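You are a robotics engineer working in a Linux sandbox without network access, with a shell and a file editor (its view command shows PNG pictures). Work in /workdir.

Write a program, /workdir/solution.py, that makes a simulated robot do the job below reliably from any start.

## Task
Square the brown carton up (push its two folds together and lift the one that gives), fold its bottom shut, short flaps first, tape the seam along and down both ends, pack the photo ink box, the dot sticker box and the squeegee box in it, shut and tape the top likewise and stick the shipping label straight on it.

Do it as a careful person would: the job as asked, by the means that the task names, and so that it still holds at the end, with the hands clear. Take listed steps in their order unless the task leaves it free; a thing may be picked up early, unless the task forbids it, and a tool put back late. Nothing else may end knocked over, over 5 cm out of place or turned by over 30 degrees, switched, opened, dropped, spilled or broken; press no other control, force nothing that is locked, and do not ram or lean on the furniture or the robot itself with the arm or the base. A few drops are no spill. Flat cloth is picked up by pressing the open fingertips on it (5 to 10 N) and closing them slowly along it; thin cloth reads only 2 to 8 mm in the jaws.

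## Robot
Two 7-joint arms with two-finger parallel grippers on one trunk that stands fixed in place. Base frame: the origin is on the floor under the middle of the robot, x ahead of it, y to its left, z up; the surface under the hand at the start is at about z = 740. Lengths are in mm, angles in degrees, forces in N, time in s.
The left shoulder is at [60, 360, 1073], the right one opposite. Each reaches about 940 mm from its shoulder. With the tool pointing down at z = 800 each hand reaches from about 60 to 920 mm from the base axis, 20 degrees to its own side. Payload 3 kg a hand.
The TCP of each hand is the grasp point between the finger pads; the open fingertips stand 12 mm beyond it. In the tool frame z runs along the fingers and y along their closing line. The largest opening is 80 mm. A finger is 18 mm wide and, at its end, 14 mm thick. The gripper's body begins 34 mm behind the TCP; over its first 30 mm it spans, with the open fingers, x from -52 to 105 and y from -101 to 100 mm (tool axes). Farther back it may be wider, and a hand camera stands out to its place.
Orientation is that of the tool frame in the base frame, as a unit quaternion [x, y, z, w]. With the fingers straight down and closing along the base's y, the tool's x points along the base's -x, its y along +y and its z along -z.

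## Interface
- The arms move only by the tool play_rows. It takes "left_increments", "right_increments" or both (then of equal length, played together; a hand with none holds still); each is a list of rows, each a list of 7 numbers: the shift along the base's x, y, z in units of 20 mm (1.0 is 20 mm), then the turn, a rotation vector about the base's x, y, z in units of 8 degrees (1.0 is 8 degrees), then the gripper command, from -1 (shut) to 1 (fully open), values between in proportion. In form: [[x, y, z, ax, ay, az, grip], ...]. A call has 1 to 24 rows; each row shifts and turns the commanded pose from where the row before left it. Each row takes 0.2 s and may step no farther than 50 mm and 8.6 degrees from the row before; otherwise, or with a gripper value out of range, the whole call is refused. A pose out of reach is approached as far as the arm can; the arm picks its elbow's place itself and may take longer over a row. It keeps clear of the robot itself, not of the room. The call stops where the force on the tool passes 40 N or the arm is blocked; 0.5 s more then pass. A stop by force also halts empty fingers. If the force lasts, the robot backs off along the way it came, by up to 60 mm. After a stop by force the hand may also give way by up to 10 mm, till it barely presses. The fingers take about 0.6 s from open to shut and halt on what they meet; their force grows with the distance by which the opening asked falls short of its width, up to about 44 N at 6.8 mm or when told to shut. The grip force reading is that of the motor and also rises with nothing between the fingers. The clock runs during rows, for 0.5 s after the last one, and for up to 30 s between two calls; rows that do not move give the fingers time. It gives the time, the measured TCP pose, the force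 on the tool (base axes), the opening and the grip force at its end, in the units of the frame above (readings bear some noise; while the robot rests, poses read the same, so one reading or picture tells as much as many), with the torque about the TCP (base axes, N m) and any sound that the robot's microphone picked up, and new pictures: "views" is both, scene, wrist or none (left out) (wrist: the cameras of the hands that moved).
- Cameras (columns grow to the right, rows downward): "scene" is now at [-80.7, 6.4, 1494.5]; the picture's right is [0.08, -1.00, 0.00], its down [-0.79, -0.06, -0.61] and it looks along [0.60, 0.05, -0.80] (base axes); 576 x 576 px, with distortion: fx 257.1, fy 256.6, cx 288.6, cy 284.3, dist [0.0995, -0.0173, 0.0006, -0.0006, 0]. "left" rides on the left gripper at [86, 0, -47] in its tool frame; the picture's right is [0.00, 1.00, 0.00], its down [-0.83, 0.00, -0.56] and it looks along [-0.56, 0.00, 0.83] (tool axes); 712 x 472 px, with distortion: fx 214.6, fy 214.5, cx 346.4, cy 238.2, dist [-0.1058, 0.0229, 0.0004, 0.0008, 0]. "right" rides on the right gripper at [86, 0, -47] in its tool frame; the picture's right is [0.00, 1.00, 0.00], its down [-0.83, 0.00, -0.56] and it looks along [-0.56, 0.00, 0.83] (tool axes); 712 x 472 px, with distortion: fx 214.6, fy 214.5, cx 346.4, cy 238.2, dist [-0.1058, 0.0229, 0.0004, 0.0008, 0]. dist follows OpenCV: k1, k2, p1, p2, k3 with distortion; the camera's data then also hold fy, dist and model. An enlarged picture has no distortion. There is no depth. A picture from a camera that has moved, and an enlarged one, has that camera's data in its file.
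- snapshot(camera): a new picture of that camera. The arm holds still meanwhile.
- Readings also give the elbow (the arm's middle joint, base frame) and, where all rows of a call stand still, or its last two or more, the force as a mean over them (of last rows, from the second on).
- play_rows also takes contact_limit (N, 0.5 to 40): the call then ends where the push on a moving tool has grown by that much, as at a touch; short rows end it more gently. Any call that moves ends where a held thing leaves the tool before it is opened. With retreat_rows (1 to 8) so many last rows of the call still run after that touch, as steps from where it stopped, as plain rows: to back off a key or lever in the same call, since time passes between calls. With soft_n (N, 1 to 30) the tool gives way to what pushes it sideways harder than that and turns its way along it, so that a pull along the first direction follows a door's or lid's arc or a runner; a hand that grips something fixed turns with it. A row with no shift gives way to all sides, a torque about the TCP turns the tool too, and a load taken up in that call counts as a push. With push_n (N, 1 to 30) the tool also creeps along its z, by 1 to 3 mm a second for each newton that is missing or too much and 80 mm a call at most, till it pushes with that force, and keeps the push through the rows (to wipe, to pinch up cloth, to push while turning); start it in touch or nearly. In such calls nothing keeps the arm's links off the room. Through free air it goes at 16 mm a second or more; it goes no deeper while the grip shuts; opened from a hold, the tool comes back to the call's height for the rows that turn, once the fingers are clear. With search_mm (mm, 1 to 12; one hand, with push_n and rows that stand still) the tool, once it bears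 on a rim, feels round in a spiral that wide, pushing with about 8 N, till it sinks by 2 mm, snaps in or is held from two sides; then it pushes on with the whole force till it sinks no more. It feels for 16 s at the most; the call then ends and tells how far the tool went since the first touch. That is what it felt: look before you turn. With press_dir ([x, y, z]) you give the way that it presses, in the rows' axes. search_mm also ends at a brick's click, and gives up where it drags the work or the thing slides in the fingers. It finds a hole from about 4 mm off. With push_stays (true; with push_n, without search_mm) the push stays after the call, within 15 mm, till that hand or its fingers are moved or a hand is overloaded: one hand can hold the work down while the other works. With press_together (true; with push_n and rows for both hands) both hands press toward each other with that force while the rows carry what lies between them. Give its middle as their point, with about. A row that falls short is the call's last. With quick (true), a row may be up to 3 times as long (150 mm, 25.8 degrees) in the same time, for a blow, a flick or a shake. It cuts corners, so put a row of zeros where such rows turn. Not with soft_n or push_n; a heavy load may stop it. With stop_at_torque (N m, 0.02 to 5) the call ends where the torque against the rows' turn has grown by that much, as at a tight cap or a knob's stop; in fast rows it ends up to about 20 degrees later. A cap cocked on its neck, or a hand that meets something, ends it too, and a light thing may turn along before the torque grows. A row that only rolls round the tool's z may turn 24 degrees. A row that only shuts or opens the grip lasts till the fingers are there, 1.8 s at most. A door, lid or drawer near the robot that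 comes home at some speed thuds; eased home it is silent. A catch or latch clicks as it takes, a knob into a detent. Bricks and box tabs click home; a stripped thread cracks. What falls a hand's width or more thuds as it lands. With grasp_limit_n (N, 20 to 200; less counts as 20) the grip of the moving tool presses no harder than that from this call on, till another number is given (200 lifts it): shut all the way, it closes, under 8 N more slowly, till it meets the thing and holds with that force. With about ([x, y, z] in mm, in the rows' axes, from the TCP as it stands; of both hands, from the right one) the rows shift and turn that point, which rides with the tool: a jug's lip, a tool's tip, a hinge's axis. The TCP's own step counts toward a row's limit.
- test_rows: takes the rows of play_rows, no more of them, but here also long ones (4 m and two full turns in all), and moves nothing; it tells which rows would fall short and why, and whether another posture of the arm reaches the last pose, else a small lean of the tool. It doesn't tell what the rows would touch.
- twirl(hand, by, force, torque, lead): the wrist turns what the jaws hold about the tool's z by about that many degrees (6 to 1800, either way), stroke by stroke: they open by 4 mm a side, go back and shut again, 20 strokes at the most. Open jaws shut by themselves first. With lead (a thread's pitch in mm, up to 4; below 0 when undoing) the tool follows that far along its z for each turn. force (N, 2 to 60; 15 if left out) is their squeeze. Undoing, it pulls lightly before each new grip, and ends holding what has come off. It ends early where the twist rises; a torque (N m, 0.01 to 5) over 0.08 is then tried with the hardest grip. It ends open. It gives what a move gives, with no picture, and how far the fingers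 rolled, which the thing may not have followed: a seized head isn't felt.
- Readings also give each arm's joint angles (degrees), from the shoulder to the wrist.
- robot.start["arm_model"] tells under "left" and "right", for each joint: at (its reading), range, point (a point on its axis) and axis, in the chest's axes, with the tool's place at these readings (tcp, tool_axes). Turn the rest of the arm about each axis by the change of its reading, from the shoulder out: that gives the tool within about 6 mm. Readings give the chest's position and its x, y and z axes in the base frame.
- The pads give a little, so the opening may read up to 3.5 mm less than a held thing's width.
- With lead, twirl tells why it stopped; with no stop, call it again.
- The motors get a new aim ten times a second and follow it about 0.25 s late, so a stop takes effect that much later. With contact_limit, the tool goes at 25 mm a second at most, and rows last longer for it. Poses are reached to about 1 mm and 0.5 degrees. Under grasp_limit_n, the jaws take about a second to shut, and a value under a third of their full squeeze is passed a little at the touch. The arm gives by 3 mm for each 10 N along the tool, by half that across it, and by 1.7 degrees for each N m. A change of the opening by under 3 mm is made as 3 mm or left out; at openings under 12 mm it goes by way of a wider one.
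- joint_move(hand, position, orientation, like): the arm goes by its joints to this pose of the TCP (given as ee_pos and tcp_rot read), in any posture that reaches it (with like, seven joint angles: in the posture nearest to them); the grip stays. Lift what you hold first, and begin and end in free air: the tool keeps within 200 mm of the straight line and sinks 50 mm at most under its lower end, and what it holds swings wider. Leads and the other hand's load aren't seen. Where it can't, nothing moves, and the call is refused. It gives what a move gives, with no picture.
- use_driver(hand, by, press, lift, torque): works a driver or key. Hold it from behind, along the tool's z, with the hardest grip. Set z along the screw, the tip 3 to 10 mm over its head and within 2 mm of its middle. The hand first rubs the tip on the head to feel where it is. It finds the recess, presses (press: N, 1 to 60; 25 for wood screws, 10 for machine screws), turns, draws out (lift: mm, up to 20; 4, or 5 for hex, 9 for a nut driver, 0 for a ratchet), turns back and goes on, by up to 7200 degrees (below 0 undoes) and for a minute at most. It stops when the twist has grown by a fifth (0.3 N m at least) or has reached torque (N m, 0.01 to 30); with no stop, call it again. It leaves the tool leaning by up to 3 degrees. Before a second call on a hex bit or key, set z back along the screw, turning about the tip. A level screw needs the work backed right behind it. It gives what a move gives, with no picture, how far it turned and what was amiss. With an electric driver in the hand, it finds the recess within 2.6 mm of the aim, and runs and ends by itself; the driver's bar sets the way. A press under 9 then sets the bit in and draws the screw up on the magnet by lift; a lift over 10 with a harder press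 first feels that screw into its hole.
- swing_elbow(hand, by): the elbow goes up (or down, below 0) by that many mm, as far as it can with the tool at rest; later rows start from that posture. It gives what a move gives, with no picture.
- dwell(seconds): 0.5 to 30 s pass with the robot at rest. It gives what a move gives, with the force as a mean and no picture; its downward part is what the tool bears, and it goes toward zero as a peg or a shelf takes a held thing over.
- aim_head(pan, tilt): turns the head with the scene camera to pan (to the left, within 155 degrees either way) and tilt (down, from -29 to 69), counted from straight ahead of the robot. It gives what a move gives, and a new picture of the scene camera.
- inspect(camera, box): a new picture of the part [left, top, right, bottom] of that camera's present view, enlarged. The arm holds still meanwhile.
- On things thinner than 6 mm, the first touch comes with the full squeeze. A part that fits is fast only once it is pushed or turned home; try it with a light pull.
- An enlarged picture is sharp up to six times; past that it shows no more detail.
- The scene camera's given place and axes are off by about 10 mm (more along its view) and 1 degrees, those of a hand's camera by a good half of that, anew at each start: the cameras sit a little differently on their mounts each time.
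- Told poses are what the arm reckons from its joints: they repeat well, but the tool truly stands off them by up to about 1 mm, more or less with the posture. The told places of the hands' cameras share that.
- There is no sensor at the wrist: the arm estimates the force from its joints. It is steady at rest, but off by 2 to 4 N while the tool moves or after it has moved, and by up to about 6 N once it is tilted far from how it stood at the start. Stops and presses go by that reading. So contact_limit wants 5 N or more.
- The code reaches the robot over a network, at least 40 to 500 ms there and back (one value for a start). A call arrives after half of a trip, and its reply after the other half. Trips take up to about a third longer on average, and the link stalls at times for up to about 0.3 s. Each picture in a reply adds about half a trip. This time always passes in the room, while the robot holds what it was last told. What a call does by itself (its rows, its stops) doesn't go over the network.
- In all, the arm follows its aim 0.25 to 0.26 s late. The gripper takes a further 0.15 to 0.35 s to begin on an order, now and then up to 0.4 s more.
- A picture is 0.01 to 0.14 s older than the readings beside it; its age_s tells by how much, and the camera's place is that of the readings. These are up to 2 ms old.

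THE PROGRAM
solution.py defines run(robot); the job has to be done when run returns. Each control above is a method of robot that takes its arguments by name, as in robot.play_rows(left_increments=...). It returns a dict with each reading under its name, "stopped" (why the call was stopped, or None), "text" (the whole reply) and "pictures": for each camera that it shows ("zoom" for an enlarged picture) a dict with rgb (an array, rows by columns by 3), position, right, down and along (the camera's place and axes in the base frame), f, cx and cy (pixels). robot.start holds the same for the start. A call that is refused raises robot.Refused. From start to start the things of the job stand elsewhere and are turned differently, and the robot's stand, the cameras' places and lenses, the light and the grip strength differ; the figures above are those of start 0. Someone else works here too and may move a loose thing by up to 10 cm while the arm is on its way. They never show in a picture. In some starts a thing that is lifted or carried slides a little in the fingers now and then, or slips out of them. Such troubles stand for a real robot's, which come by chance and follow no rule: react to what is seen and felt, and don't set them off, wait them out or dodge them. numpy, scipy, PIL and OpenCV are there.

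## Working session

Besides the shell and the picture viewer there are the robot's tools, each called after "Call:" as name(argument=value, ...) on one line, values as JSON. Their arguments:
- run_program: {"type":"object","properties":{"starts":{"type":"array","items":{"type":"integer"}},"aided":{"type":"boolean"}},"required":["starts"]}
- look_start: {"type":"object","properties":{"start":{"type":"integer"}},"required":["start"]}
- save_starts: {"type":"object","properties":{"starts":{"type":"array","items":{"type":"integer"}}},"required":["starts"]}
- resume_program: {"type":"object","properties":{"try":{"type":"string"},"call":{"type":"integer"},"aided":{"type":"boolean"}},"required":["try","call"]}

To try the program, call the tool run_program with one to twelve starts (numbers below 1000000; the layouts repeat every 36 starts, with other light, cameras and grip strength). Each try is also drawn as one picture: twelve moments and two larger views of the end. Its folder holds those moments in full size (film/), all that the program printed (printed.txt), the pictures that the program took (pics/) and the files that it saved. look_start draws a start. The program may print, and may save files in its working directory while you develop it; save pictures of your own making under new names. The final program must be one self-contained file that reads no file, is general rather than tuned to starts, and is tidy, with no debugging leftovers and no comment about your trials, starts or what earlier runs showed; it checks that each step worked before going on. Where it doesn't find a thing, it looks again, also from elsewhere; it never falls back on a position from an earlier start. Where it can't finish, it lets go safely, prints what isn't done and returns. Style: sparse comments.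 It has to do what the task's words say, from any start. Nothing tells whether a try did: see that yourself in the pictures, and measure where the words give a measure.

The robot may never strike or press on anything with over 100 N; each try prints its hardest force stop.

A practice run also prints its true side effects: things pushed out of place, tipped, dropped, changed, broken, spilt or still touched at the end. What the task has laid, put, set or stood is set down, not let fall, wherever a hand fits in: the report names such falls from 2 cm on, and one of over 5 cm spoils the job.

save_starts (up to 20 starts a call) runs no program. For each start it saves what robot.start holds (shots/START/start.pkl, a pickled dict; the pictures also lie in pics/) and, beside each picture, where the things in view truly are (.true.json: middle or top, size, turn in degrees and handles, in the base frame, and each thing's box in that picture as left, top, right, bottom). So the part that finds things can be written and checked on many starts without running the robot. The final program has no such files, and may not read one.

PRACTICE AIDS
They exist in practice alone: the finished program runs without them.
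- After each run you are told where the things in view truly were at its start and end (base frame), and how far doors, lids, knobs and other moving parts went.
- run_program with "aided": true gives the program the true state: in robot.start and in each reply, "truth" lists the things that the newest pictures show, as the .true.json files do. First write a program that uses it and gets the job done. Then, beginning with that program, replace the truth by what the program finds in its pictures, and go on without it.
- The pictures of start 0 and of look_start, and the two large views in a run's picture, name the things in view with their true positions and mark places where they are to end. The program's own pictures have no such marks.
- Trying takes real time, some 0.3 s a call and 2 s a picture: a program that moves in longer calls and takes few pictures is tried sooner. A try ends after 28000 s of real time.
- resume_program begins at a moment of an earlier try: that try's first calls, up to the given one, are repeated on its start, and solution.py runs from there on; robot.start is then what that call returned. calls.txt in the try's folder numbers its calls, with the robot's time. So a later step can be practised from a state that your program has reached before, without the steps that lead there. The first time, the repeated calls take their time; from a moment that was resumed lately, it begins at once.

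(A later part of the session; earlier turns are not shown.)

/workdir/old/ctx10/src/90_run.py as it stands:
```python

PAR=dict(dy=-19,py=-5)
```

```bash
cd /workdir && cat src/00_base.py src/10_arm.py
```

```text
"""Squares up a flat carton, tapes its bottom, packs it, tapes its top and labels it."""
import contextlib
import copy
import functools
import itertools
import cv2
import numpy as np
from scipy.spatial.transform import Rotation

TABLE=740.0
HANDS=('left','right')
OTHER={'left':'right','right':'left'}
SIDE={'left':1,'right':-1}
Z=np.array([0.0,0.0,1.0])

class Trouble(Exception):
    """A step did not go as planned."""

def expect(condition,otherwise):
    if not condition: raise Trouble(otherwise)

def vec(*values): return np.array(values,float)
def norm(v,axis=-1): return np.linalg.norm(v,axis=axis)
def unit(v): return np.asarray(v,float)/norm(v)
def sin(a): return np.sin(np.radians(a))
def cos(a): return np.cos(np.radians(a))
def heading(a): return vec(cos(a),sin(a),0)
def bearing(v): return float(np.degrees(np.arctan2(v[1],v[0])))
def wrap(a,period=360): return (a+period/2)%period-period/2
def squared(a): return a-wrap(a,90)
def turn(axis,angle): return Rotation.from_rotvec(unit(axis)*np.radians(angle)).as_matrix()
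def spin(a): return np.array([[cos(a),-sin(a),0],[sin(a),cos(a),0],[0,0,1]])
def on_table(p): return vec(p[0],p[1],TABLE)

def frame(z,x):
    z=unit(z); x=unit(x-z*np.dot(x,z))
    return np.column_stack([x,np.cross(z,x),z])

def lean(toward,angle,camera_low=True):
    """Fingers down and tipped toward a level direction, closing across it."""
    x=toward*cos(angle)+Z*sin(angle)
    return frame(toward*sin(angle)-Z*cos(angle),-x if camera_low else x)

def tip(point,R,opening=0):
    """The pose whose lowest fingertip corner is level with the point."""
    return point-12*R[:,2]+Z*(9*abs(R[2,0])+(opening/2+14)*abs(R[2,1])),R,opening

def shifted(pose,by,opening=None): return pose[0]+by,pose[1],pose[2] if opening is None else opening

def ease(n):
    k=np.arange(n); speed=np.minimum(1,np.minimum((k+1)/2,(n-k-0.5)/2.5))
    return np.cumsum(speed)/speed.sum()

class Glide:
    """A straight move; the tool's z swings the short way and the tool rolls about it."""
    def __init__(self,a,b,long_way=False):
        self.p,self.R,self.shift,self.opening=a[0],a[1],b[0]-a[0],b[2]
        axis=np.cross(a[1][:,2],b[1][:,2])
        self.swing=axis/(norm(axis)+1e-12)*np.arctan2(norm(axis),a[1][:,2]@b[1][:,2])
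        self.roll=bearing((Rotation.from_rotvec(self.swing).as_matrix()@a[1]).T@b[1][:,0])
        if long_way: self.roll-=360*np.sign(self.roll)
    def at(self,k): return self.p+self.shift*k,Rotation.from_rotvec(self.swing*k).as_matrix()@self.R@spin(self.roll*k),self.opening
    def steps(self,mm,degrees): return max(norm(self.shift)/mm,np.hypot(self.roll,np.degrees(norm(self.swing)))/degrees)

class Box:
    SIGNS=np.array(list(itertools.product((-1,1),repeat=3)))
    def __init__(self,middle,axes,half): self.middle,self.axes,self.half=middle,axes,np.asarray(half,float)
    def corners(self): return self.middle+(Box.SIGNS*self.half)@self.axes.T
    def surface(self): return self.middle+shell(-self.half,self.half,20)@self.axes.T
    def distance(self,points):
        q=abs((points-self.middle)@self.axes)-self.half
        return norm(np.maximum(q,0))+np.minimum(q.max(-1),0)

def room(points,boxes): return min(box.distance(points).min() for box in boxes)

def disc(middle,radius,half): return np.array([middle+radius*heading(a)+Z*z for a in range(0,360,15) for z in (-half,half)])

def shell(low,high,pitch):
    axes=[np.linspace(a,b,int((b-a)/pitch)+2) for a,b in zip(low,high)]
    points=np.stack(np.meshgrid(*axes),-1).reshape(-1,3)
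    return points[((points==low)|(points==high)).any(1)]

FINGER=shell((-9,0,-37),(9,1,12),7)
PALM=np.vstack([shell((-21,-101,-100),(21,101,-35),12),shell((-31,-45,-110),(31,45,-70),15),shell((-52,-15,-85),(-30,15,-48),10),
                shell((75,-14,-85),(105,14,-56),10),shell((21,-6,-80),(75,6,-62),12),
                [44*heading(a)-Z*z for a in range(0,360,20) for z in range(110,230,15)]])

def hand_points(pose):
    finger=FINGER.copy(); finger[:,1]=pose[2]/2+finger[:,1]*np.interp(finger[:,2],[-37,12],[25,14])
    return pose[0]+np.vstack([finger,finger*(1,-1,1),PALM])@pose[1].T

def clearance(poses,boxes):
    points=np.vstack([np.zeros((0,3))]+[hand_points(pose) for pose in poses]); gap=40
    for box in boxes:
        near=points[abs((points-box.middle)@box.axes[:,2])<box.half[2]+gap]
        gap=box.distance(near).min(initial=gap)
    return gap

class Arm:
    """Kinematics of one arm for many postures at once, with balls for its bulk."""
    RADII=vec(*[60]*8,35,35,60,60,46,46,46,26,26,26,26,20,20,26,26,50,25)
    BENDS=np.vstack([np.zeros(7),np.random.default_rng(0).uniform(-1,1,(40,7))*(60,50,60,30,60,50,30)])
    CORES=np.r_[RADII[:-4],12,12,RADII[-2:]]
    EMPTY=np.array([(0,0,-150)]*2)
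    def __init__(self,model,chest,side):
        self.side=side; self.zero=np.array(model['at']); self.low,self.high=(np.array(model['range'])+(5.0,-5.0)).T
        self.points=np.array(model['point'])+chest; self.axes=np.array([unit(a) for a in model['axis']])
        self.tcp=np.array(model['tcp'])+chest; self.tool=Rotation.from_matrix(np.array(model['tool_axes']).T).as_matrix()
        self.load=Arm.EMPTY
        self.cross=[np.cross(np.eye(3),a) for a in self.axes]
        self.seeds=self.low+(self.high-self.low)*np.random.default_rng(0).uniform(0.12,0.88,(90,7))
    def forward(self,q):
        n=len(q); R=np.tile(np.eye(3),(n,1,1)); t=np.zeros((n,3)); points,axes=np.empty((2,n,7,3))
        angle=(q-self.zero)[:,:,None,None]; s,c=sin(angle),1-cos(angle)
        for i,K in enumerate(self.cross):
            points[:,i]=R@self.points[i]+t; axes[:,i]=R@self.axes[i]
            R=R+R@(s[:,i]*K+c[:,i]*(K@K)); t=points[:,i]-R@self.points[i]
        return R@self.tcp+t,R@self.tool,points,axes
    def solve(self,pose,q,rounds):
        """Least joint motion toward a pose; a joint at its end stays there."""
        for k in range(rounds+1):
            state=p,R,points,axes=self.forward(q)
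            miss=np.hstack([(pose[0]-p)/1000,Rotation.from_matrix(pose[1]@R.transpose(0,2,1)).as_rotvec()])
            if k==rounds: return q,norm(miss*[1000,1000,1000,300,300,300]),state
            J=np.concatenate([np.cross(axes,p[:,None]-points)/1000,axes],2)
            for _ in range(2):
                change=(J@np.linalg.solve(J.transpose(0,2,1)@J+1e-5*np.eye(6),miss[...,None]))[...,0]
                stuck=np.where(change>0,q>=self.high,q<=self.low); J[stuck]=0
                if not stuck.any(): break
            q=np.clip(q+np.degrees(change*np.minimum(1,0.4/(abs(change).max(1,keepdims=True)+1e-9))),self.low,self.high)
    def postures(self,pose,q):
        kept=[]; seeds=np.vstack([q,self.seeds])
        for rounds in (22,8):
            found,miss,_=self.solve(pose,seeds,rounds)
            for x in found[(miss<2)&(abs(found[:,[0,2]]).max(1)<140)]:
                if not kept or abs(x-kept).max(1).min()>7: kept.append(x)
            if not kept: break
            seeds=np.repeat(kept,3,0); seeds+=np.random.default_rng(0).normal(0,16,seeds.shape)
        return np.array(kept).reshape(-1,7)
    def balls(self,state):
        p,R,P,W=state; W=W*np.where(np.arange(7)%2,1,-self.side)[:,None]
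        C=[P[:,2]-k*W[:,2] for k in (220,150,80)]+[P[:,3]+k*W[:,3] for k in (-60,0,60)]+[P[:,4]-k*W[:,4] for k in (300,220)]
        C+=[P[:,4]-k*W[:,4]-75*W[:,5] for k in (150,80)]+[P[:,5]+k*W[:,5] for k in (-70,10)]+[P[:,6]-k*W[:,6] for k in (160,95,30)]
        C+=[p+R@vec(0,y,-70) for y in (-75,-25,25,75)]+[p+R@vec(90,0,-68),p+R@vec(-35,0,-68),p+R@vec(0,28,-12),p+R@vec(0,-28,-12)]+[p+R@x for x in self.load]
        return np.stack(C,1)
    def comfort(self,q,state):
        """Degrees left to the joint limits; less where the shoulder is wound up, the arm stretched or the elbow near the table or the head's post."""
        elbow=state[2][:,3]; stretch=norm(state[2][:,5]-state[2][:,1]); limits=4+np.minimum(q-self.low,self.high-q).min(1)
        return np.min([limits,8+(135-abs(q[:,[0,2]]).max(1))/2,720-stretch,q[:,3]-20,(elbow[:,2]-930)/5,(norm(elbow[:,:2]-(-110,0))-160)/3],0)
    def spare(self,pose):
        """How much farther the wrist could reach."""
        way=pose[0]-210*pose[1][:,2]-self.points[1]; axial=way@pose[1][:,2]
        return 720-np.hypot(axial,np.sqrt(way@way-axial**2)-88)
    def follow(self,poses,q):
        score=np.full(len(q),30.0); trace=[]
        for pose in poses:
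            was=q; q,miss,state=self.solve(pose,q,3); trace.append(self.balls(state))
            score=np.min([score,self.comfort(q,state),np.where(miss>3,-50,99),(50-abs(q-was).max(1))/2],0)
        return q,score,np.stack(trace,1)

def apart(a,b):
    """Score for the gap between two arms' ball traces."""
    a,b,radii=a[...,:-4,:],b[...,:-4,:],Arm.RADII[:-4]
    square=(a*a).sum(-1)[...,None]+(b*b).sum(-1)[...,None,:]-2*a@np.swapaxes(b,-1,-2)
    return ((np.sqrt(abs(square))-radii[:,None]-radii).min((-3,-2,-1))-10)/1.5

def dense(steps,held):
    """Closely spaced poses of both hands along steps, each a dict of poses by hand."""
    path={h:[steps[0].get(h,held[h])] for h in HANDS}
    for step in steps[1:]:
        glides={h:Glide(path[h][-1],step.get(h,path[h][-1])) for h in HANDS}
        n=int(max(g.steps(40,10) for g in glides.values()))+1
        for h,g in glides.items(): path[h]+=[g.at(k/n) for k in range(1,n+1)]
    return path

class Way:
    """One arm's way to the start of a path: a glide or joint moves, and the postures these end in."""
    def __init__(self,glide,postures,cost,score,transit):
        self.glide,self.postures,self.cost,self.score,self.transit=glide,postures,cost,score,transit
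        self.trace=self.end=None

class Plan:
    def __init__(self,score,value,rise,entry,ways,order):
        self.score,self.value,self.rise,self.entry,self.ways,self.order=score,value,rise,entry,ways,order
        self.elbow_room=apart(ways['left'].trace,ways['right'].trace)

class Bot:
    """Moves the two arms by absolute poses (place, axes, opening)."""
    def __init__(self,robot):
        self.robot=robot; self.last=start=robot.start
        self.arm={h:Arm(start['arm_model'][h],np.array(start['chest position']),SIDE[h]) for h in HANDS}
        self.aim={h:self.pose(h) for h in HANDS}
        self.room=[]
    def pose(self,h): return np.array(self.last[h+'_ee_pos']),Rotation.from_quat(self.last[h+'_tcp_rot']).as_matrix(),self.width(h)
    def width(self,h): return self.last[h+'_grip_width']
    def force(self,h): return np.array(self.last[h+'_wrist_force'])
    def squeeze(self,left): return (self.force('left')-self.force('right'))@left/2
    def joints(self,h): return np.array(self.last[h+'_joint angles'])
    def balls(self,h): return self.arm[h].balls(self.arm[h].forward(self.joints(h)[None]))[0]

    def play(self,steps,**options):
        """One row for each step. Returns whether a touch, where one is asked for, ended the move."""
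        rows={h:[] for h in steps[0]}
        for step in steps:
            for h,(p,R,opening) in step.items():
                twist=Rotation.from_matrix(R@self.aim[h][1].T).as_rotvec(degrees=True)
                rows[h].append(np.r_[(p-self.aim[h][0])/20,twist/8,np.clip(opening/40-1,-1,1)].tolist()); self.aim[h]=p,R,opening
        for i in range(0,len(steps),24):
            try:
                self.last=self.robot.play_rows(**{h+'_increments':rows[h][i:i+24] for h in rows},**options)
                fault=self.last['stopped'] or next((str(v) for k,v in self.last.items() if 'out of reach' in k),None)
                touched='contact_limit' in options and bool(self.last['stopped']) and 'left the tool' not in fault
            except self.robot.Refused as refusal: fault,touched=str(refusal),False
            if fault:
                for h in rows: self.aim[h]=self.pose(h)[:2]+self.aim[h][2:]
                if touched: return True
                raise Trouble(fault)
        return False
    def sweep(self,glides,step=45,swing=8.4,hold=0,**options):
        need=max(g.steps(step,swing) for g in glides.values()); n=1 if need*step<=6 else 3
        while np.diff(np.r_[0,ease(n)]).max()*need>1: n+=1
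        return self.play([{h:g.at(k) for h,g in glides.items()} for k in np.r_[ease(n),np.ones(hold)]],**options)
    def go(self,poses,**options): return self.sweep({h:Glide(self.aim[h],pose) for h,pose in poses.items()},**options)
    def settle(self,poses,**options):
        """The same, and later moves make up for what the unloaded arms fell short by."""
        self.go(poses,hold=1,**options)
        for h in poses: self.aim[h]=self.pose(h)[:2]+self.aim[h][2:]
    def grip(self,h,opening,**options): self.go({h:shifted(self.aim[h],0,opening)},hold=2,**options)

    def raised(self,h,pose,ceiling):
        lowest=np.r_[hand_points(pose)[:,2],pose[0][2]+self.arm[h].load@pose[1][2]-Arm.RADII[-2:]].min()
        if lowest>=ceiling: return pose
        pose=shifted(pose,Z*(ceiling-lowest)); inward=unit((self.arm[h].points[1]-pose[0])*(1,1,0))
        return shifted(pose,inward*max(0,25-self.arm[h].spare(pose))*1.2)
    def free(self,trace):
        """Score for the gap between ball traces and the room."""
        gap=(trace[...,:15,2]-Arm.RADII[:15]-TABLE).min((-2,-1))
        for box in self.room: gap=np.minimum(gap,(box.distance(trace)-Arm.CORES).min((-2,-1)))
        return gap/1.5
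    def passable(self,trace,ceiling,slack):
        dip=(trace[...,2]-Arm.RADII)[...,6:].min((-2,-1))-ceiling
        return np.minimum(self.free(trace)+slack,40+dip)
    def ways(self,h,rise,entry,ceiling):
        arm=self.arm[h]; q=self.joints(h)[None]
        if entry is None: return [Way(None,q,0,30,self.balls(h)[None].repeat(11,0))]
        up=Glide(self.aim[h],rise); q=arm.follow([up.at(k) for k in np.linspace(0,1,6)],q)[0]; out=[]
        slack=max(0,20-arm.comfort(q,arm.forward(q))[0]); fade=np.linspace(1,0,11)
        for long_way in (False,True):
            glide=Glide(rise,entry,long_way); n=10*(int(glide.steps(40,10)/10)+1)
            if abs(glide.roll)<300:
                end,score,trace=arm.follow([glide.at(k/n) for k in range(n+1)],q); trace=trace[0,::n//10]
                out.append(Way(glide,end,long_way,min(score[0]+min(slack,15)*(score[0]>0),self.passable(trace,ceiling,slack)),trace))
        ends=arm.postures(entry,q); stops=np.vstack([ends,arm.postures(rise,q)[::2]])
        for end in ends:
            middle=(q+end)/2
            for vias in (middle,np.vstack([middle+Arm.BENDS,stops])):
                lines=end+(q-end)*fade[:,None]+(vias-middle)[:,None]*(1-abs(2*fade-1))[:,None]; state=arm.forward(lines.reshape(-1,7))
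                traces=arm.balls(state).reshape(len(vias),11,-1,3); comfort=arm.comfort(lines.reshape(-1,7),state).reshape(-1,11)
                scores=np.minimum((comfort+slack*fade).min(1),self.passable(traces,ceiling,slack))
                wander=norm(state[0].reshape(-1,11,1,3)-np.linspace(rise[0],entry[0],11)).min(2).max(1)
                costs=2+np.maximum(wander-100,0)/25+norm(vias-q)/80+norm(vias-end)/80; i=(np.minimum(scores,18)-costs).argmax()
                if scores[i]>min(comfort[0,-1],15)-2 and wander[i]<130: break
            out.append(Way(None,lines[i,[5,10] if i else [10]],costs[i],scores[i],traces[i]))
        return out
    def options(self,h,ways,poses):
        ends,scores,traces=self.arm[h].follow(poses,np.array([way.postures[-1] for way in ways]))
        for way,end,score,trace in zip(ways,ends,np.minimum(scores,self.free(traces)),traces):
            way.end,way.score,way.trace=end,min(way.score,score),trace
        return ways
    def best_trace(self,h,poses):
        """Score and ball trace of the arm's best posture for a path, from wherever."""
        starts=self.arm[h].postures(poses[0],self.joints(h))
        if not len(starts): return -50,None
        _,scores,traces=self.arm[h].follow(poses,starts); scores=np.minimum(scores,self.free(traces))
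        return scores.max(),traces[scores.argmax()]
    def plan(self,steps,ceiling,later=None):
        """Picks postures for the hands in the first step that last through all steps.

        The hands get there above the ceiling. Later steps are those that the left arm
        goes on to without a break, while the right one starts anew."""
        rise={h:self.raised(h,self.aim[h],ceiling) for h in steps[0]}
        entry={h:self.raised(h,steps[0][h],ceiling) for h in steps[0]}
        path=dense([entry]+steps,self.aim)
        ways={h:self.options(h,self.ways(h,rise.get(h),entry.get(h),ceiling),path[h]) for h in HANDS}
        if later:
            path=dense(later,{h:path[h][-1] for h in HANDS}); right=self.best_trace('right',path['right'])[1]
            _,scores,traces=self.arm['left'].follow(path['left'],np.array([way.end for way in ways['left']]))
            if right is not None: scores=np.minimum(scores,apart(traces,right))
            for way,score in zip(ways['left'],np.minimum(scores,self.free(traces))): way.score=min(way.score,score)
        best=None; shortlist=[sorted(ways[h],key=lambda way:way.cost-min(way.score,20))[:12] for h in HANDS]
        for a,b in itertools.product(*shortlist):
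            if best and min(a.score,b.score,20)-a.cost-b.cost<=best.value: continue
            orders=[(min(apart(a.transit,b.transit[:1]),apart(a.transit[-1:],b.transit),20),HANDS),
                    (min(apart(a.transit[:1],b.transit),apart(a.transit,b.transit[-1:]),20),HANDS[::-1])]
            if a.glide and b.glide: orders.insert(0,(min(apart(a.transit,b.transit),20),None))
            passing,order=max(orders,key=lambda o:o[0])
            score=min(a.score,b.score,passing,apart(a.trace,b.trace)); value=score-a.cost-b.cost
            if not best or value>best.value: best=Plan(score,value,rise,entry,dict(left=a,right=b),order)
        return best
    def enter(self,plan):
        """Takes the hands over the ceiling to above the first step of a plan."""
        if plan is None or plan.score<0: raise Trouble('no posture fits the move')
        if any(norm(plan.rise[h][0]-self.aim[h][0])>1 for h in plan.rise): self.go(plan.rise)
        if plan.order is None: self.sweep({h:plan.ways[h].glide for h in HANDS})
        for h in plan.order or ():
            if plan.ways[h].glide: self.sweep({h:plan.ways[h].glide})
            elif h in plan.entry:
                for posture in plan.ways[h].postures: self.swing(h,posture)
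    def swing(self,h,posture,splits=2):
        """A joint move, in parts where the tool would stray far from the straight line or the robot finds no way."""
        q=self.joints(h); p,R=self.arm[h].forward(np.array([q,(q+posture)/2,posture]))[:2]
        whole=not splits or norm(p[1]-(p[0]+p[2])/2)<140
        if whole:
            try: self.last=self.robot.joint_move(hand=h,position=p[2].tolist(),orientation=Rotation.from_matrix(R[2]).as_quat().tolist(),like=posture.tolist())
            except self.robot.Refused as refusal:
                if not splits: raise Trouble(str(refusal)) from None
                whole=False
        if not whole: self.swing(h,(q+posture)/2,splits-1); self.swing(h,posture,splits-1)
        self.aim[h]=self.pose(h)[:2]+self.aim[h][2:]
        if self.last['stopped']: raise Trouble(self.last['stopped'])
    def best(self,choices,ceiling,good=10):
        """Plans (steps, note) pairs in turn until one is good; returns the best plan and its note."""
        plans=[]
        for steps,note in choices:
            plans.append((self.plan(steps,ceiling),note))
            if plans[-1][0].score>=good: break
        return max(plans,key=lambda x:x[0].score,default=(None,None))
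    def spare(self,steps): return min(self.arm[h].spare(pose) for step in steps for h,pose in step.items())
    def approach(self,steps,ceiling,later=None):
        """Takes the hands to above the first step; if that is a tight fit, by way of their places aside."""
        plan=self.plan(steps,ceiling,later); empty={h:ASIDE[h] for h in steps[0] if self.aim[h][2]>0}
        if plan.score<min(6,plan.elbow_room) and empty:
            detour=self.plan([empty],ceiling)
            if detour.score>plan.score: self.enter(detour); plan=self.plan(steps,ceiling,later)
        self.enter(plan)
    def ready(self,steps,ceiling): self.approach(steps,ceiling); self.go(steps[0])
```

```bash
cd /workdir && cat src/40_job.py src/90_run.py; cat dev/build.py
```

```text
class Job:
    """The steps of the job, and what is known of the table and the things on it."""
    def __init__(self,robot):
        self.bot=Bot(robot); self.eye=Eye(self.bot)
        self.corner=self.along=self.back=self.carton=self.goal=self.gun=self.gun_home=self.gun_rest=self.grip=self.held=None
        self.views=[]; self.blocks={}; self.packed={}; self.troubles=0; self.taped=set()
    def place(self,along,back): return self.corner+self.along*along+self.back*back
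    def area(self,step): return np.array([self.place(along,back) for along in range(20,980,step) for back in range(0,490,step)])
    def outward(self,spot): return bearing(spot-self.bot.arm['left'].points[1])
    def find_table(self,view):
        """Finds the table, and with it the wall and the leaflets that stand before the wall."""
        self.corner,yaw=table_corner(view); self.along,self.back=heading(yaw),heading(yaw+90)
        slope=self.back*sin(20)+Z*cos(20); face=np.cross(self.along,slope)
        self.bot.room=[Box(self.place(0,900)+Z*600,np.column_stack([self.along,self.back,Z]),(2000,200,900)),
                       Box(self.place(850,485)+slope*140-face*100,np.column_stack([self.along,slope,face]),(700,140,100))]
    @property
    def ceiling(self): return max(self.carton.ceiling,TABLE+LABEL_HEIGHT+50) if self.carton else TABLE+210
    def others(self,but=None): return [box for thing in (*self.blocks.values(),self.gun) if thing is not but for box in thing.boxes()]
    def choose(self,wish,carton_at,steps_of,overhang=15,turns=(0,),passing=()):
        """The carton nearest to a wished place that the hands can work on, clear of everything else and of passing hands."""
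        best=None; things=self.others()
        shifts=sorted(itertools.product(range(-120,46,15),range(-60,46,15),turns),key=lambda s:norm(vec(*s)*(1,1,3)))
        for shift in shifts:
            value=-norm(vec(*shift)*(1,1,3))/15
            if best and value<=best[0]: break
            k=carton_at(self.place(*np.add(wish,shift[:2]))); k.yaw+=shift[2]; steps=steps_of(k); foot=k.outline()
            value+=min(0,self.bot.spare(steps)-25)+min(0,((foot-self.corner)@self.back).min()+overhang)
            if best and value<=best[0]: continue
            low=[pose for step in steps for pose in step.values() if pose[0][2]<TABLE+200]
            gap=min(room(foot,things),clearance(low,things),clearance(passing,k.plates()))
            value+=min(0,gap-12)*0.7
            if not best or value>best[0]: best=value,k
        return best[1]
    def taping_place(self,stance,flaps=(0,0,0,0)):
        def steps(k):
            work=long_steps(k)+tape_steps(k,Gun.GRIP)
            if stance=='upright': return work+[clamp_hands(k.middle+Z*70,k.yaw,180,-46,-30)]
            return work+[pinch_hands(k.like(skew=a)) for a in (90,133)]+[short_hands(k,-25,58),clamp_hands(k.middle+Z*100,k.yaw,0,46,-20)]
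        return self.choose((340,165),lambda spot:Carton(spot,self.outward(spot)-19,stance,90,flaps),steps)
    def packing_place(self):
        def steps(k): return [flare_hands(k,long,a) for long in (0,1) for a in (-8,90,118)]+[short_hands(k,-98,20),clamp_hands(k.middle+Z*85,k.yaw,180,-36,-20)]
        return self.choose((410,120),lambda spot:Carton(spot,self.outward(spot)-5,'upright',90),steps,turns=(0,-8))

    def tour(self):
        """Views of the work area: first with the hands aside, then from each hand's camera in two places."""
        bot,eye=self.bot,self.eye; bot.ready([ASIDE],self.ceiling)
        yield [eye.zoom(self.place(300,220),400),eye.zoom(self.place(720,240),280)]+[eye.snapshot(h) for h in HANDS]
        for h,along,angles in (('left',200,(-80,-60,-100)),('left',300,(5,-15,25)),('right',330,(95,75,115)),('right',480,(10,30,-10))):
            distance=max(330,self.ceiling-TABLE+80)
            poses=(camera_hand(self.place(along,back),heading(angle),20,distance) for back in (170,230,110) for angle in angles)
            plan,pose=bot.best((([{**ASIDE,h:pose}],pose) for pose in poses),self.ceiling)
            if plan.score>3:
                bot.enter(plan); bot.go({h:pose})
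                yield [eye.snapshot(h)]
    def survey(self):
        """Finds the table and the things, and from them how the cameras sit."""
        self.carton=None; self.find_table(self.eye.head); views=sum(self.tour(),[]); area=self.area(12)
        match=self.eye.calibrate(scan(Carton(self.corner,0),views[:1],area,bearing(self.along)+np.arange(-90,90,6)),views)
        expect(match.sure,'the carton is not in view'); things=[match.thing]
        for thing in [Block(name,self.corner,0) for name in ITEMS]+[Feeder('label feeder',self.corner,0),Gun(self.corner,0)]:
            match=search(thing,views,area,np.arange(0,thing.PERIOD,12))
            expect(match.sure,f'the {thing.name} is not in view'); things.append(match.thing)
        fit(things,views,(5,3,3),self.eye.mounts); self.find_table(views[0])
        self.carton,*blocks,self.gun=things; self.blocks={block.name:block for block in blocks}
    def seek(self,shapes,views):
        """The thing in whichever of these shapes it is now, anywhere on the table; None if the views don't tell."""
        match=max((refine(shape,views,12) for shape in shapes),key=lambda match:match.value)
        if not match.sure or match.belied>4:
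            match=max([match]+[search(shape,views,self.area(12),shape.yaw+shape.PERIOD*np.linspace(-0.5,0.5,31)) for shape in shapes],key=lambda match:match.value)
        return match.thing if match.sure else None
    def stays(self,thing):
        """Looks at a thing, and tells whether it is about where it was. Where the arms hide it, nothing changes."""
        was=thing.like(); self.views=self.eye.views(thing); match=locate(thing,self.views)
        expect(not match.wrong,f'the {thing.name} is not where it should be')
        if match.sure: vars(thing).update(vars(match.thing))
        return thing.near(was)
    look=stays
    def hover(self,thing,steps_of,later_of=lambda:None):
        """Brings the hands to the first step of their work on a thing, looking on the way; anew if it has moved meanwhile."""
        for _ in range(4):
            self.bot.approach(steps_of(),self.ceiling,later_of())
            if self.stays(thing):
                self.bot.go(steps_of()[0])
                if thing is self.carton and thing.skew>10 or self.stays(thing): return
        raise Trouble(f'the {thing.name} does not stay in its place')
    def close_in(self,step):
        expect(not self.bot.go(step,step=15,contact_limit=12),'something is in the way of the fingers')

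    def stroke(self,thing,touches,shift):
        """Sets shut fingertips on one of these points, on or beside a thing, and moves them level by a shift."""
        bot=self.bot; fixed=self.others(thing)+self.carton.plates()+bot.room; was=thing.like(); found=[]
        for h,point,twist,tilt in itertools.product(HANDS,touches,(0,-25,25,-50,50),(15,30,42,50)):
            R=lean(heading(bearing(point-bot.arm[h].points[1])+twist),tilt,False)
            poses=[tip(point+shift*x+Z*z,R) for x,z in ((0,50),(0,5),(0,-3),(1,-3),(1,50))]; steps=[{h:pose} for pose in poses]
            reach=bot.spare(steps); gap=clearance(poses,fixed) if reach>3 else 0
            if gap>3: found.append((min(reach,25)+min(gap,20)-tilt/5-norm(point-touches[0])/5,steps))
        found.sort(key=lambda x:-x[0])
        plan,steps=bot.best((([{**ASIDE,**steps[0]}]+steps[1:],steps) for _,steps in found[:16]),self.ceiling,5)
        expect(plan,f'the {thing.name} is out of reach')
        bot.enter(plan); expect(self.stays(thing),f'the {thing.name} has moved')
        steps=[{h:shifted(pose,thing.middle-was.middle) for h,pose in step.items()} for step in steps]
        bot.go(steps[0]); bot.settle(steps[1],step=15); bot.go(steps[2],step=4); bot.go(steps[3],step=10); bot.go(steps[4],step=20)
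    def tow(self,thing,touches,target,far):
        """Presses on top of a thing that the hands can't get round, and draws it toward a place."""
        fixed=self.others(thing)+self.carton.plates()+self.bot.room; way=target-on_table(touches[0]); points=thing.outline()
        shifts=[heading(bearing(way)+angle)*min(far,norm(way))*x for angle in range(-80,81,20) for x in (1,0.7,0.45)]
        shift=next((s for s in sorted(shifts,key=lambda s:-s@way) if room(points+s,fixed)>8 and room(points+s/2,fixed)>0),None)
        expect(shift is not None,f'the {thing.name} is hemmed in')
        self.stroke(thing,touches,shift); thing.middle=thing.middle+shift; self.look(thing)

    def drag(self):
        """Draws the flat carton to a clear place."""
        k=self.carton; bot=self.bot
        def steps(c): return [fold_hands(c,2,-12)]+[fold_hands(c,a) for a in (40,55,70,80,92)]+[fold_hands(c,30,0,30,True)]
        goal=self.goal=self.choose((360,130),lambda spot:Carton(spot,bearing(self.along)),steps,50,(0,-6,-12))
        if k.near(goal): return
        self.hover(k,lambda:[drag_hands(k,50),drag_hands(k,20),drag_hands(goal,20)])
        bot.go(drag_hands(k,20),step=8); bot.go(drag_hands(goal,20),step=15,swing=3); bot.go(drag_hands(goal,90))
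        k.middle,k.yaw=goal.middle,goal.yaw; self.look(k)
        expect(k.near(goal,25,8),'the flat carton did not come along')

    def open_up(self):
        """Pushes the two folds together and lifts the right one, at first by little so that it gives before the whole carton tilts."""
        k=self.carton; bot=self.bot; self.goal=k.like(middle=k.middle-k.left*80,skew=41); z=(0,0.8,-0.6,1.4)[self.troubles%4]
        self.hover(k,lambda:[fold_hands(k,2,-12,25)]+[fold_hands(k,a) for a in (2,40,70,92)]+[fold_hands(k,30,0,30,True)])
        bot.settle(fold_hands(k,2,-12,4),step=10); bot.go(fold_hands(k,2,-4,z),step=4); slack=bot.squeeze(k.left); bot.go(fold_hands(k,2,4,z),step=3)
        lift=[fold_hands(k,a,s,z) for a,s in zip((2,3,4,5,6,6,6,6,6,6,6,6),(4,4,4,5,5,6,7,8,9,10,10,10))]
        lift+=[fold_hands(k,a) for a in (7,8,9,10.5,12,14,16,18,20,22.5,25,28,31,33,33)]
        bot.play(lift)
        if bot.squeeze(k.left)-slack>15:
            bot.play(lift[::-1]); bot.go(fold_hands(k,2,-12,1),step=6); raise Trouble('the fold did not give')
        bot.play([fold_hands(k,a) for a in 33+59*ease(15)])
        bot.play(right_only(fold_hands(k,a,0,lag=True)['right'] for a in 92-62*ease(10)))
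        bot.go(dict(left=(bot.aim['left'][0]+k.left*40+Z*120,lean(-k.left,10),50),right=shifted(bot.aim['right'],Z*30-k.left*3)))
        k.middle,k.skew=k.middle-k.left*80,41; self.look(k)
        expect(k.skew>25,'the carton stayed flat')

    def stand(self):
        """Takes the carton by its upper bottom flap and stands it bottom up."""
        k=self.carton; bot=self.bot
        goal=self.goal=self.choose((375,150),lambda spot:k.like(middle=spot,stance='inverted',skew=k.skew+6),lambda c:[pinch_hands(c),pinch_hands(c,34,55,55)],0)
        def path():
            rise=150*sin(k.skew)+7; grasp=k.middle-k.left*75*cos(k.skew)-k.far*102+Z*rise,frame(k.far,k.left),60
            hang=goal.middle+goal.far*(rise/2+6)+Z*228,spin(goal.yaw-k.yaw)@turn(k.left,90)@grasp[1],0
            return right_only([shifted(grasp,Z*10-k.far*70),grasp,shifted(grasp,Z*120,0),shifted(hang,Z*44),hang])
        self.hover(k,lambda:[dict(path()[0],left=ASIDE['left'])]+path()[1:]); steps=path()
        bot.go(steps[1],step=20); bot.grip('right',0)
        expect(0.8<bot.width('right')<8,'the flap is not in the fingers')
        bot.go(steps[2],step=30); bot.go(steps[3]); bot.go(steps[4],step=12,contact_limit=12)
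        bot.grip('right',50); bot.go(dict(right=shifted(bot.aim['right'],Z*90)))
        self.carton=goal; self.look(goal)

    def square(self):
        """Pinches both long flaps, carries the carton to the taping place and shears it past square, so that it springs back square."""
        k=self.carton; bot=self.bot; goal=self.goal=self.taping_place('inverted')
        def sheared(skew,*args): return pinch_hands(goal.like(skew=skew),*args)
        def partway(x): return k.like(middle=k.middle+(goal.middle-k.middle)*x,yaw=k.yaw+(goal.yaw-k.yaw)*x,skew=k.skew+(92-k.skew)*x)
        self.hover(k,lambda:[pinch_hands(k,34,55,55),pinch_hands(k),sheared(92),sheared(135),sheared(92,40,60,100)])
        bot.go(pinch_hands(k,34,0,55),step=25); bot.go(pinch_hands(k,12,0,55)); bot.go(pinch_hands(k,12),step=10); bot.go(pinch_hands(k),hold=1)
        expect(all(0.8<bot.width(h)<8 for h in HANDS),'a flap is not in the fingers')
        bot.play([pinch_hands(partway(x),0,4*min(1,4*x,4-4*x)) for x in ease(14)])
        bot.play([sheared(a) for a in 92+43*ease(9)]); bot.play([sheared(a) for a in 135-43*ease(9)])
        bot.go(sheared(92,40)); bot.go(sheared(92,40,60,100))
        self.carton=goal; self.look(goal)
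        expect(abs(goal.skew-90)<7,'the carton is not square')

    def fold_short(self):
        """Folds both short flaps at once and past flat, so that they stay low."""
        k=self.carton; bot=self.bot
        arc=[(-25,58),(-16,58),(-4,56),(8,52),(20,45),(30,35),(36,22),(38,8),(36,-4),(32,-13),(28,-19),(25,-22)]
        if k.flaps[:2].min()<-8: arc=[(-98,20),(-86,20),(-76,30),(-61,44),(-43,53)]+arc
        back=[(25,-15),(25,0),(25,20),(20,50),(10,90),(0,110)]
        self.hover(k,lambda:[short_hands(k,*p) for p in arc[::3]+back[-1:]])
        bot.play([short_hands(k,*p) for p in arc[1:]]); bot.play([short_hands(k,*p) for p in back])
        k.flaps[:2]=65; self.look(k)
        expect(k.flaps[:2].min()>40,'a short flap still stands')

    def fold_long(self):
        """The right hand holds the short flaps flush for the far flap, then folds the near one. The left ends holding both."""
        k=self.carton; bot=self.bot; far,near=long_arc(k.flaps[2]),long_arc(k.flaps[3])
        self.hover(k,lambda:long_steps(k),lambda:tape_steps(k,Gun.GRIP))
        if k.flaps[2:].max()<20: bot.go(dict(right=hold_hand(k,-21)),step=25)
        bot.play([dict(left=far_hand(k,*p)) for p in far[1:]])
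        bot.go(dict(left=far_hand(k,38,-6),right=hold_hand(k,100)))
        bot.go(dict(right=near_hand(k,near[0][0]+5,95))); k.flaps[:3]=90; self.look(k)
        bot.go(dict(right=near_hand(k,*near[0])))
        bot.play(right_only(near_hand(k,*p) for p in near[1:]+[(38,-3)]))
        k.flaps[3]=90; self.look(k)
        bot.go(dict(left=shifted(far_hand(k,38,33),0,70))); bot.go(dict(left=straddle_hand(k,33))); bot.go(dict(left=straddle_hand(k,-6)),step=15)
        bot.go(dict(right=shifted(near_hand(k,60,150),-k.left*80))); self.look(k)
        expect(k.flaps[2:].min()>75,'a long flap is not down')

    def square_up(self):
        if self.carton.stance=='lying':
            if self.carton.skew<10: self.drag(); self.tidy()
            if self.carton.skew<25: self.open_up()
            self.stand()
        if abs(self.carton.skew-90)>=7: self.square()
    def seal(self):
        k=self.carton
        if k.flaps[:2].min()<40: self.fold_short()
        goal=self.taping_place(k.stance,k.flaps)
        if not k.near(goal,20,5): self.slide(goal)
        self.fold_long(); self.take_gun(); self.tape(); self.taped.add(k.stance); self.park_gun()
    def shut(self):
        if self.carton.stance not in self.taped: self.seal()
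        self.check_tape()
    def turn_over(self):
        if self.carton.stance=='inverted': self.flip()
    def fill(self,name):
        if name in self.packed: return
        if self.carton.flaps.max()>=-45: self.flare()
        self.pack(name)

    def let_go(self):
        """Puts back what the hands carry, opens them and draws them out of the work."""
        bot=self.bot
        with contextlib.suppress(Trouble):
            if self.grip and bot.width('right')>15: bot.go(dict(right=shifted(bot.aim['right'],Z*20)),step=10); self.park_gun()
        with contextlib.suppress(Trouble):
            if self.held and bot.width(self.held[0])>15: bot.ready([dict([self.held[:1]+(shifted(self.held[1],Z*60),)])],self.ceiling); self.set_down(*self.held)
        holding=[h for h in HANDS if bot.aim[h][2]==0 and bot.width(h)>0.8]
        with contextlib.suppress(Trouble):
            if holding: bot.go({h:shifted(bot.aim[h],Z*(TABLE+30-bot.aim[h][0][2])) for h in holding},contact_limit=7)
        with contextlib.suppress(Trouble):
            if holding: bot.go({h:shifted(bot.aim[h],0,min(80,bot.width(h)+30)) for h in holding},hold=2)
        self.hold_gun(None); self.held=None
        for h in HANDS:
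            p,R,_=pose=bot.aim[h]; out=Z*(10+60*max(R[2,2],0))-60*R[:,2]
            with contextlib.suppress(Trouble): bot.go({h:shifted(pose,out*(p[2]<self.ceiling))},step=15,grasp_limit_n=200)
    def find_again(self):
        lost={thing.name:thing.faces() for thing in [*self.blocks.values(),self.gun]}; views=[]
        lost[Carton.name]=[self.carton]+[self.goal]*(self.goal not in (None,self.carton))
        things={thing.name:thing for thing in [*self.blocks.values(),self.gun,self.carton]}
        for more in self.tour():
            views+=more
            for name,shapes in list(lost.items()):
                found=self.seek(shapes,views)
                if found: vars(things[name]).update(vars(found)); del lost[name]
            if not lost: return
        for name in set(lost)&set(ITEMS):
            if self.shows_inside(name,views): del lost[name],self.blocks[name]; self.packed[name]=0
        expect(not lost,'not in view: '+', '.join(lost))
    def recover(self):
        self.let_go()
        if self.carton: self.find_again()
        if self.gun_rest: self.restore_gun()
    def steps(self):
        steps=[('find the things',self.survey),('square the carton up',self.square_up),('shut and tape the bottom',self.shut),('turn the carton over',self.turn_over)]
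        steps+=[(f'pack the {name}',functools.partial(self.fill,name)) for name in ITEMS]
        return steps+[('shut and tape the top',self.shut),('stick the label on',self.label),('put the tape gun back',self.return_gun)]
    def work(self):
        """Takes the steps in turn, each a few times if need be, and returns those that are left undone."""
        steps=self.steps()
        while steps and self.troubles<5:
            try:
                if self.troubles: self.recover()
                steps[0][1](); del steps[0]; self.troubles=0
            except Trouble as trouble:
                print(f'Trying to {steps[0][0]}: {trouble}'); self.troubles+=1
        return [name for name,_ in steps]

def run(robot):
    job=Job(robot); undone=job.work()
    if undone: job.let_go()
    with contextlib.suppress(Trouble): job.bot.ready([ASIDE],job.ceiling)
    print('Not done: '+'; '.join(undone) if undone else 'The carton is packed, taped and labelled.')
import sys,glob,py_compile
src=''.join(open(f).read() for f in sorted(glob.glob('/workdir/src/*.py')))+open('/workdir/dev/harness.py').read()+''.join(open('/workdir/dev/'+f).read() for f in sys.argv[2:])
open('/workdir/solution.py','w').write(src+'\ndef run(robot): dev_run(robot,%s)\n'%(sys.argv[1] if len(sys.argv)>1 else ''))
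py_compile.compile('/workdir/solution.py',doraise=True); print('built')
```

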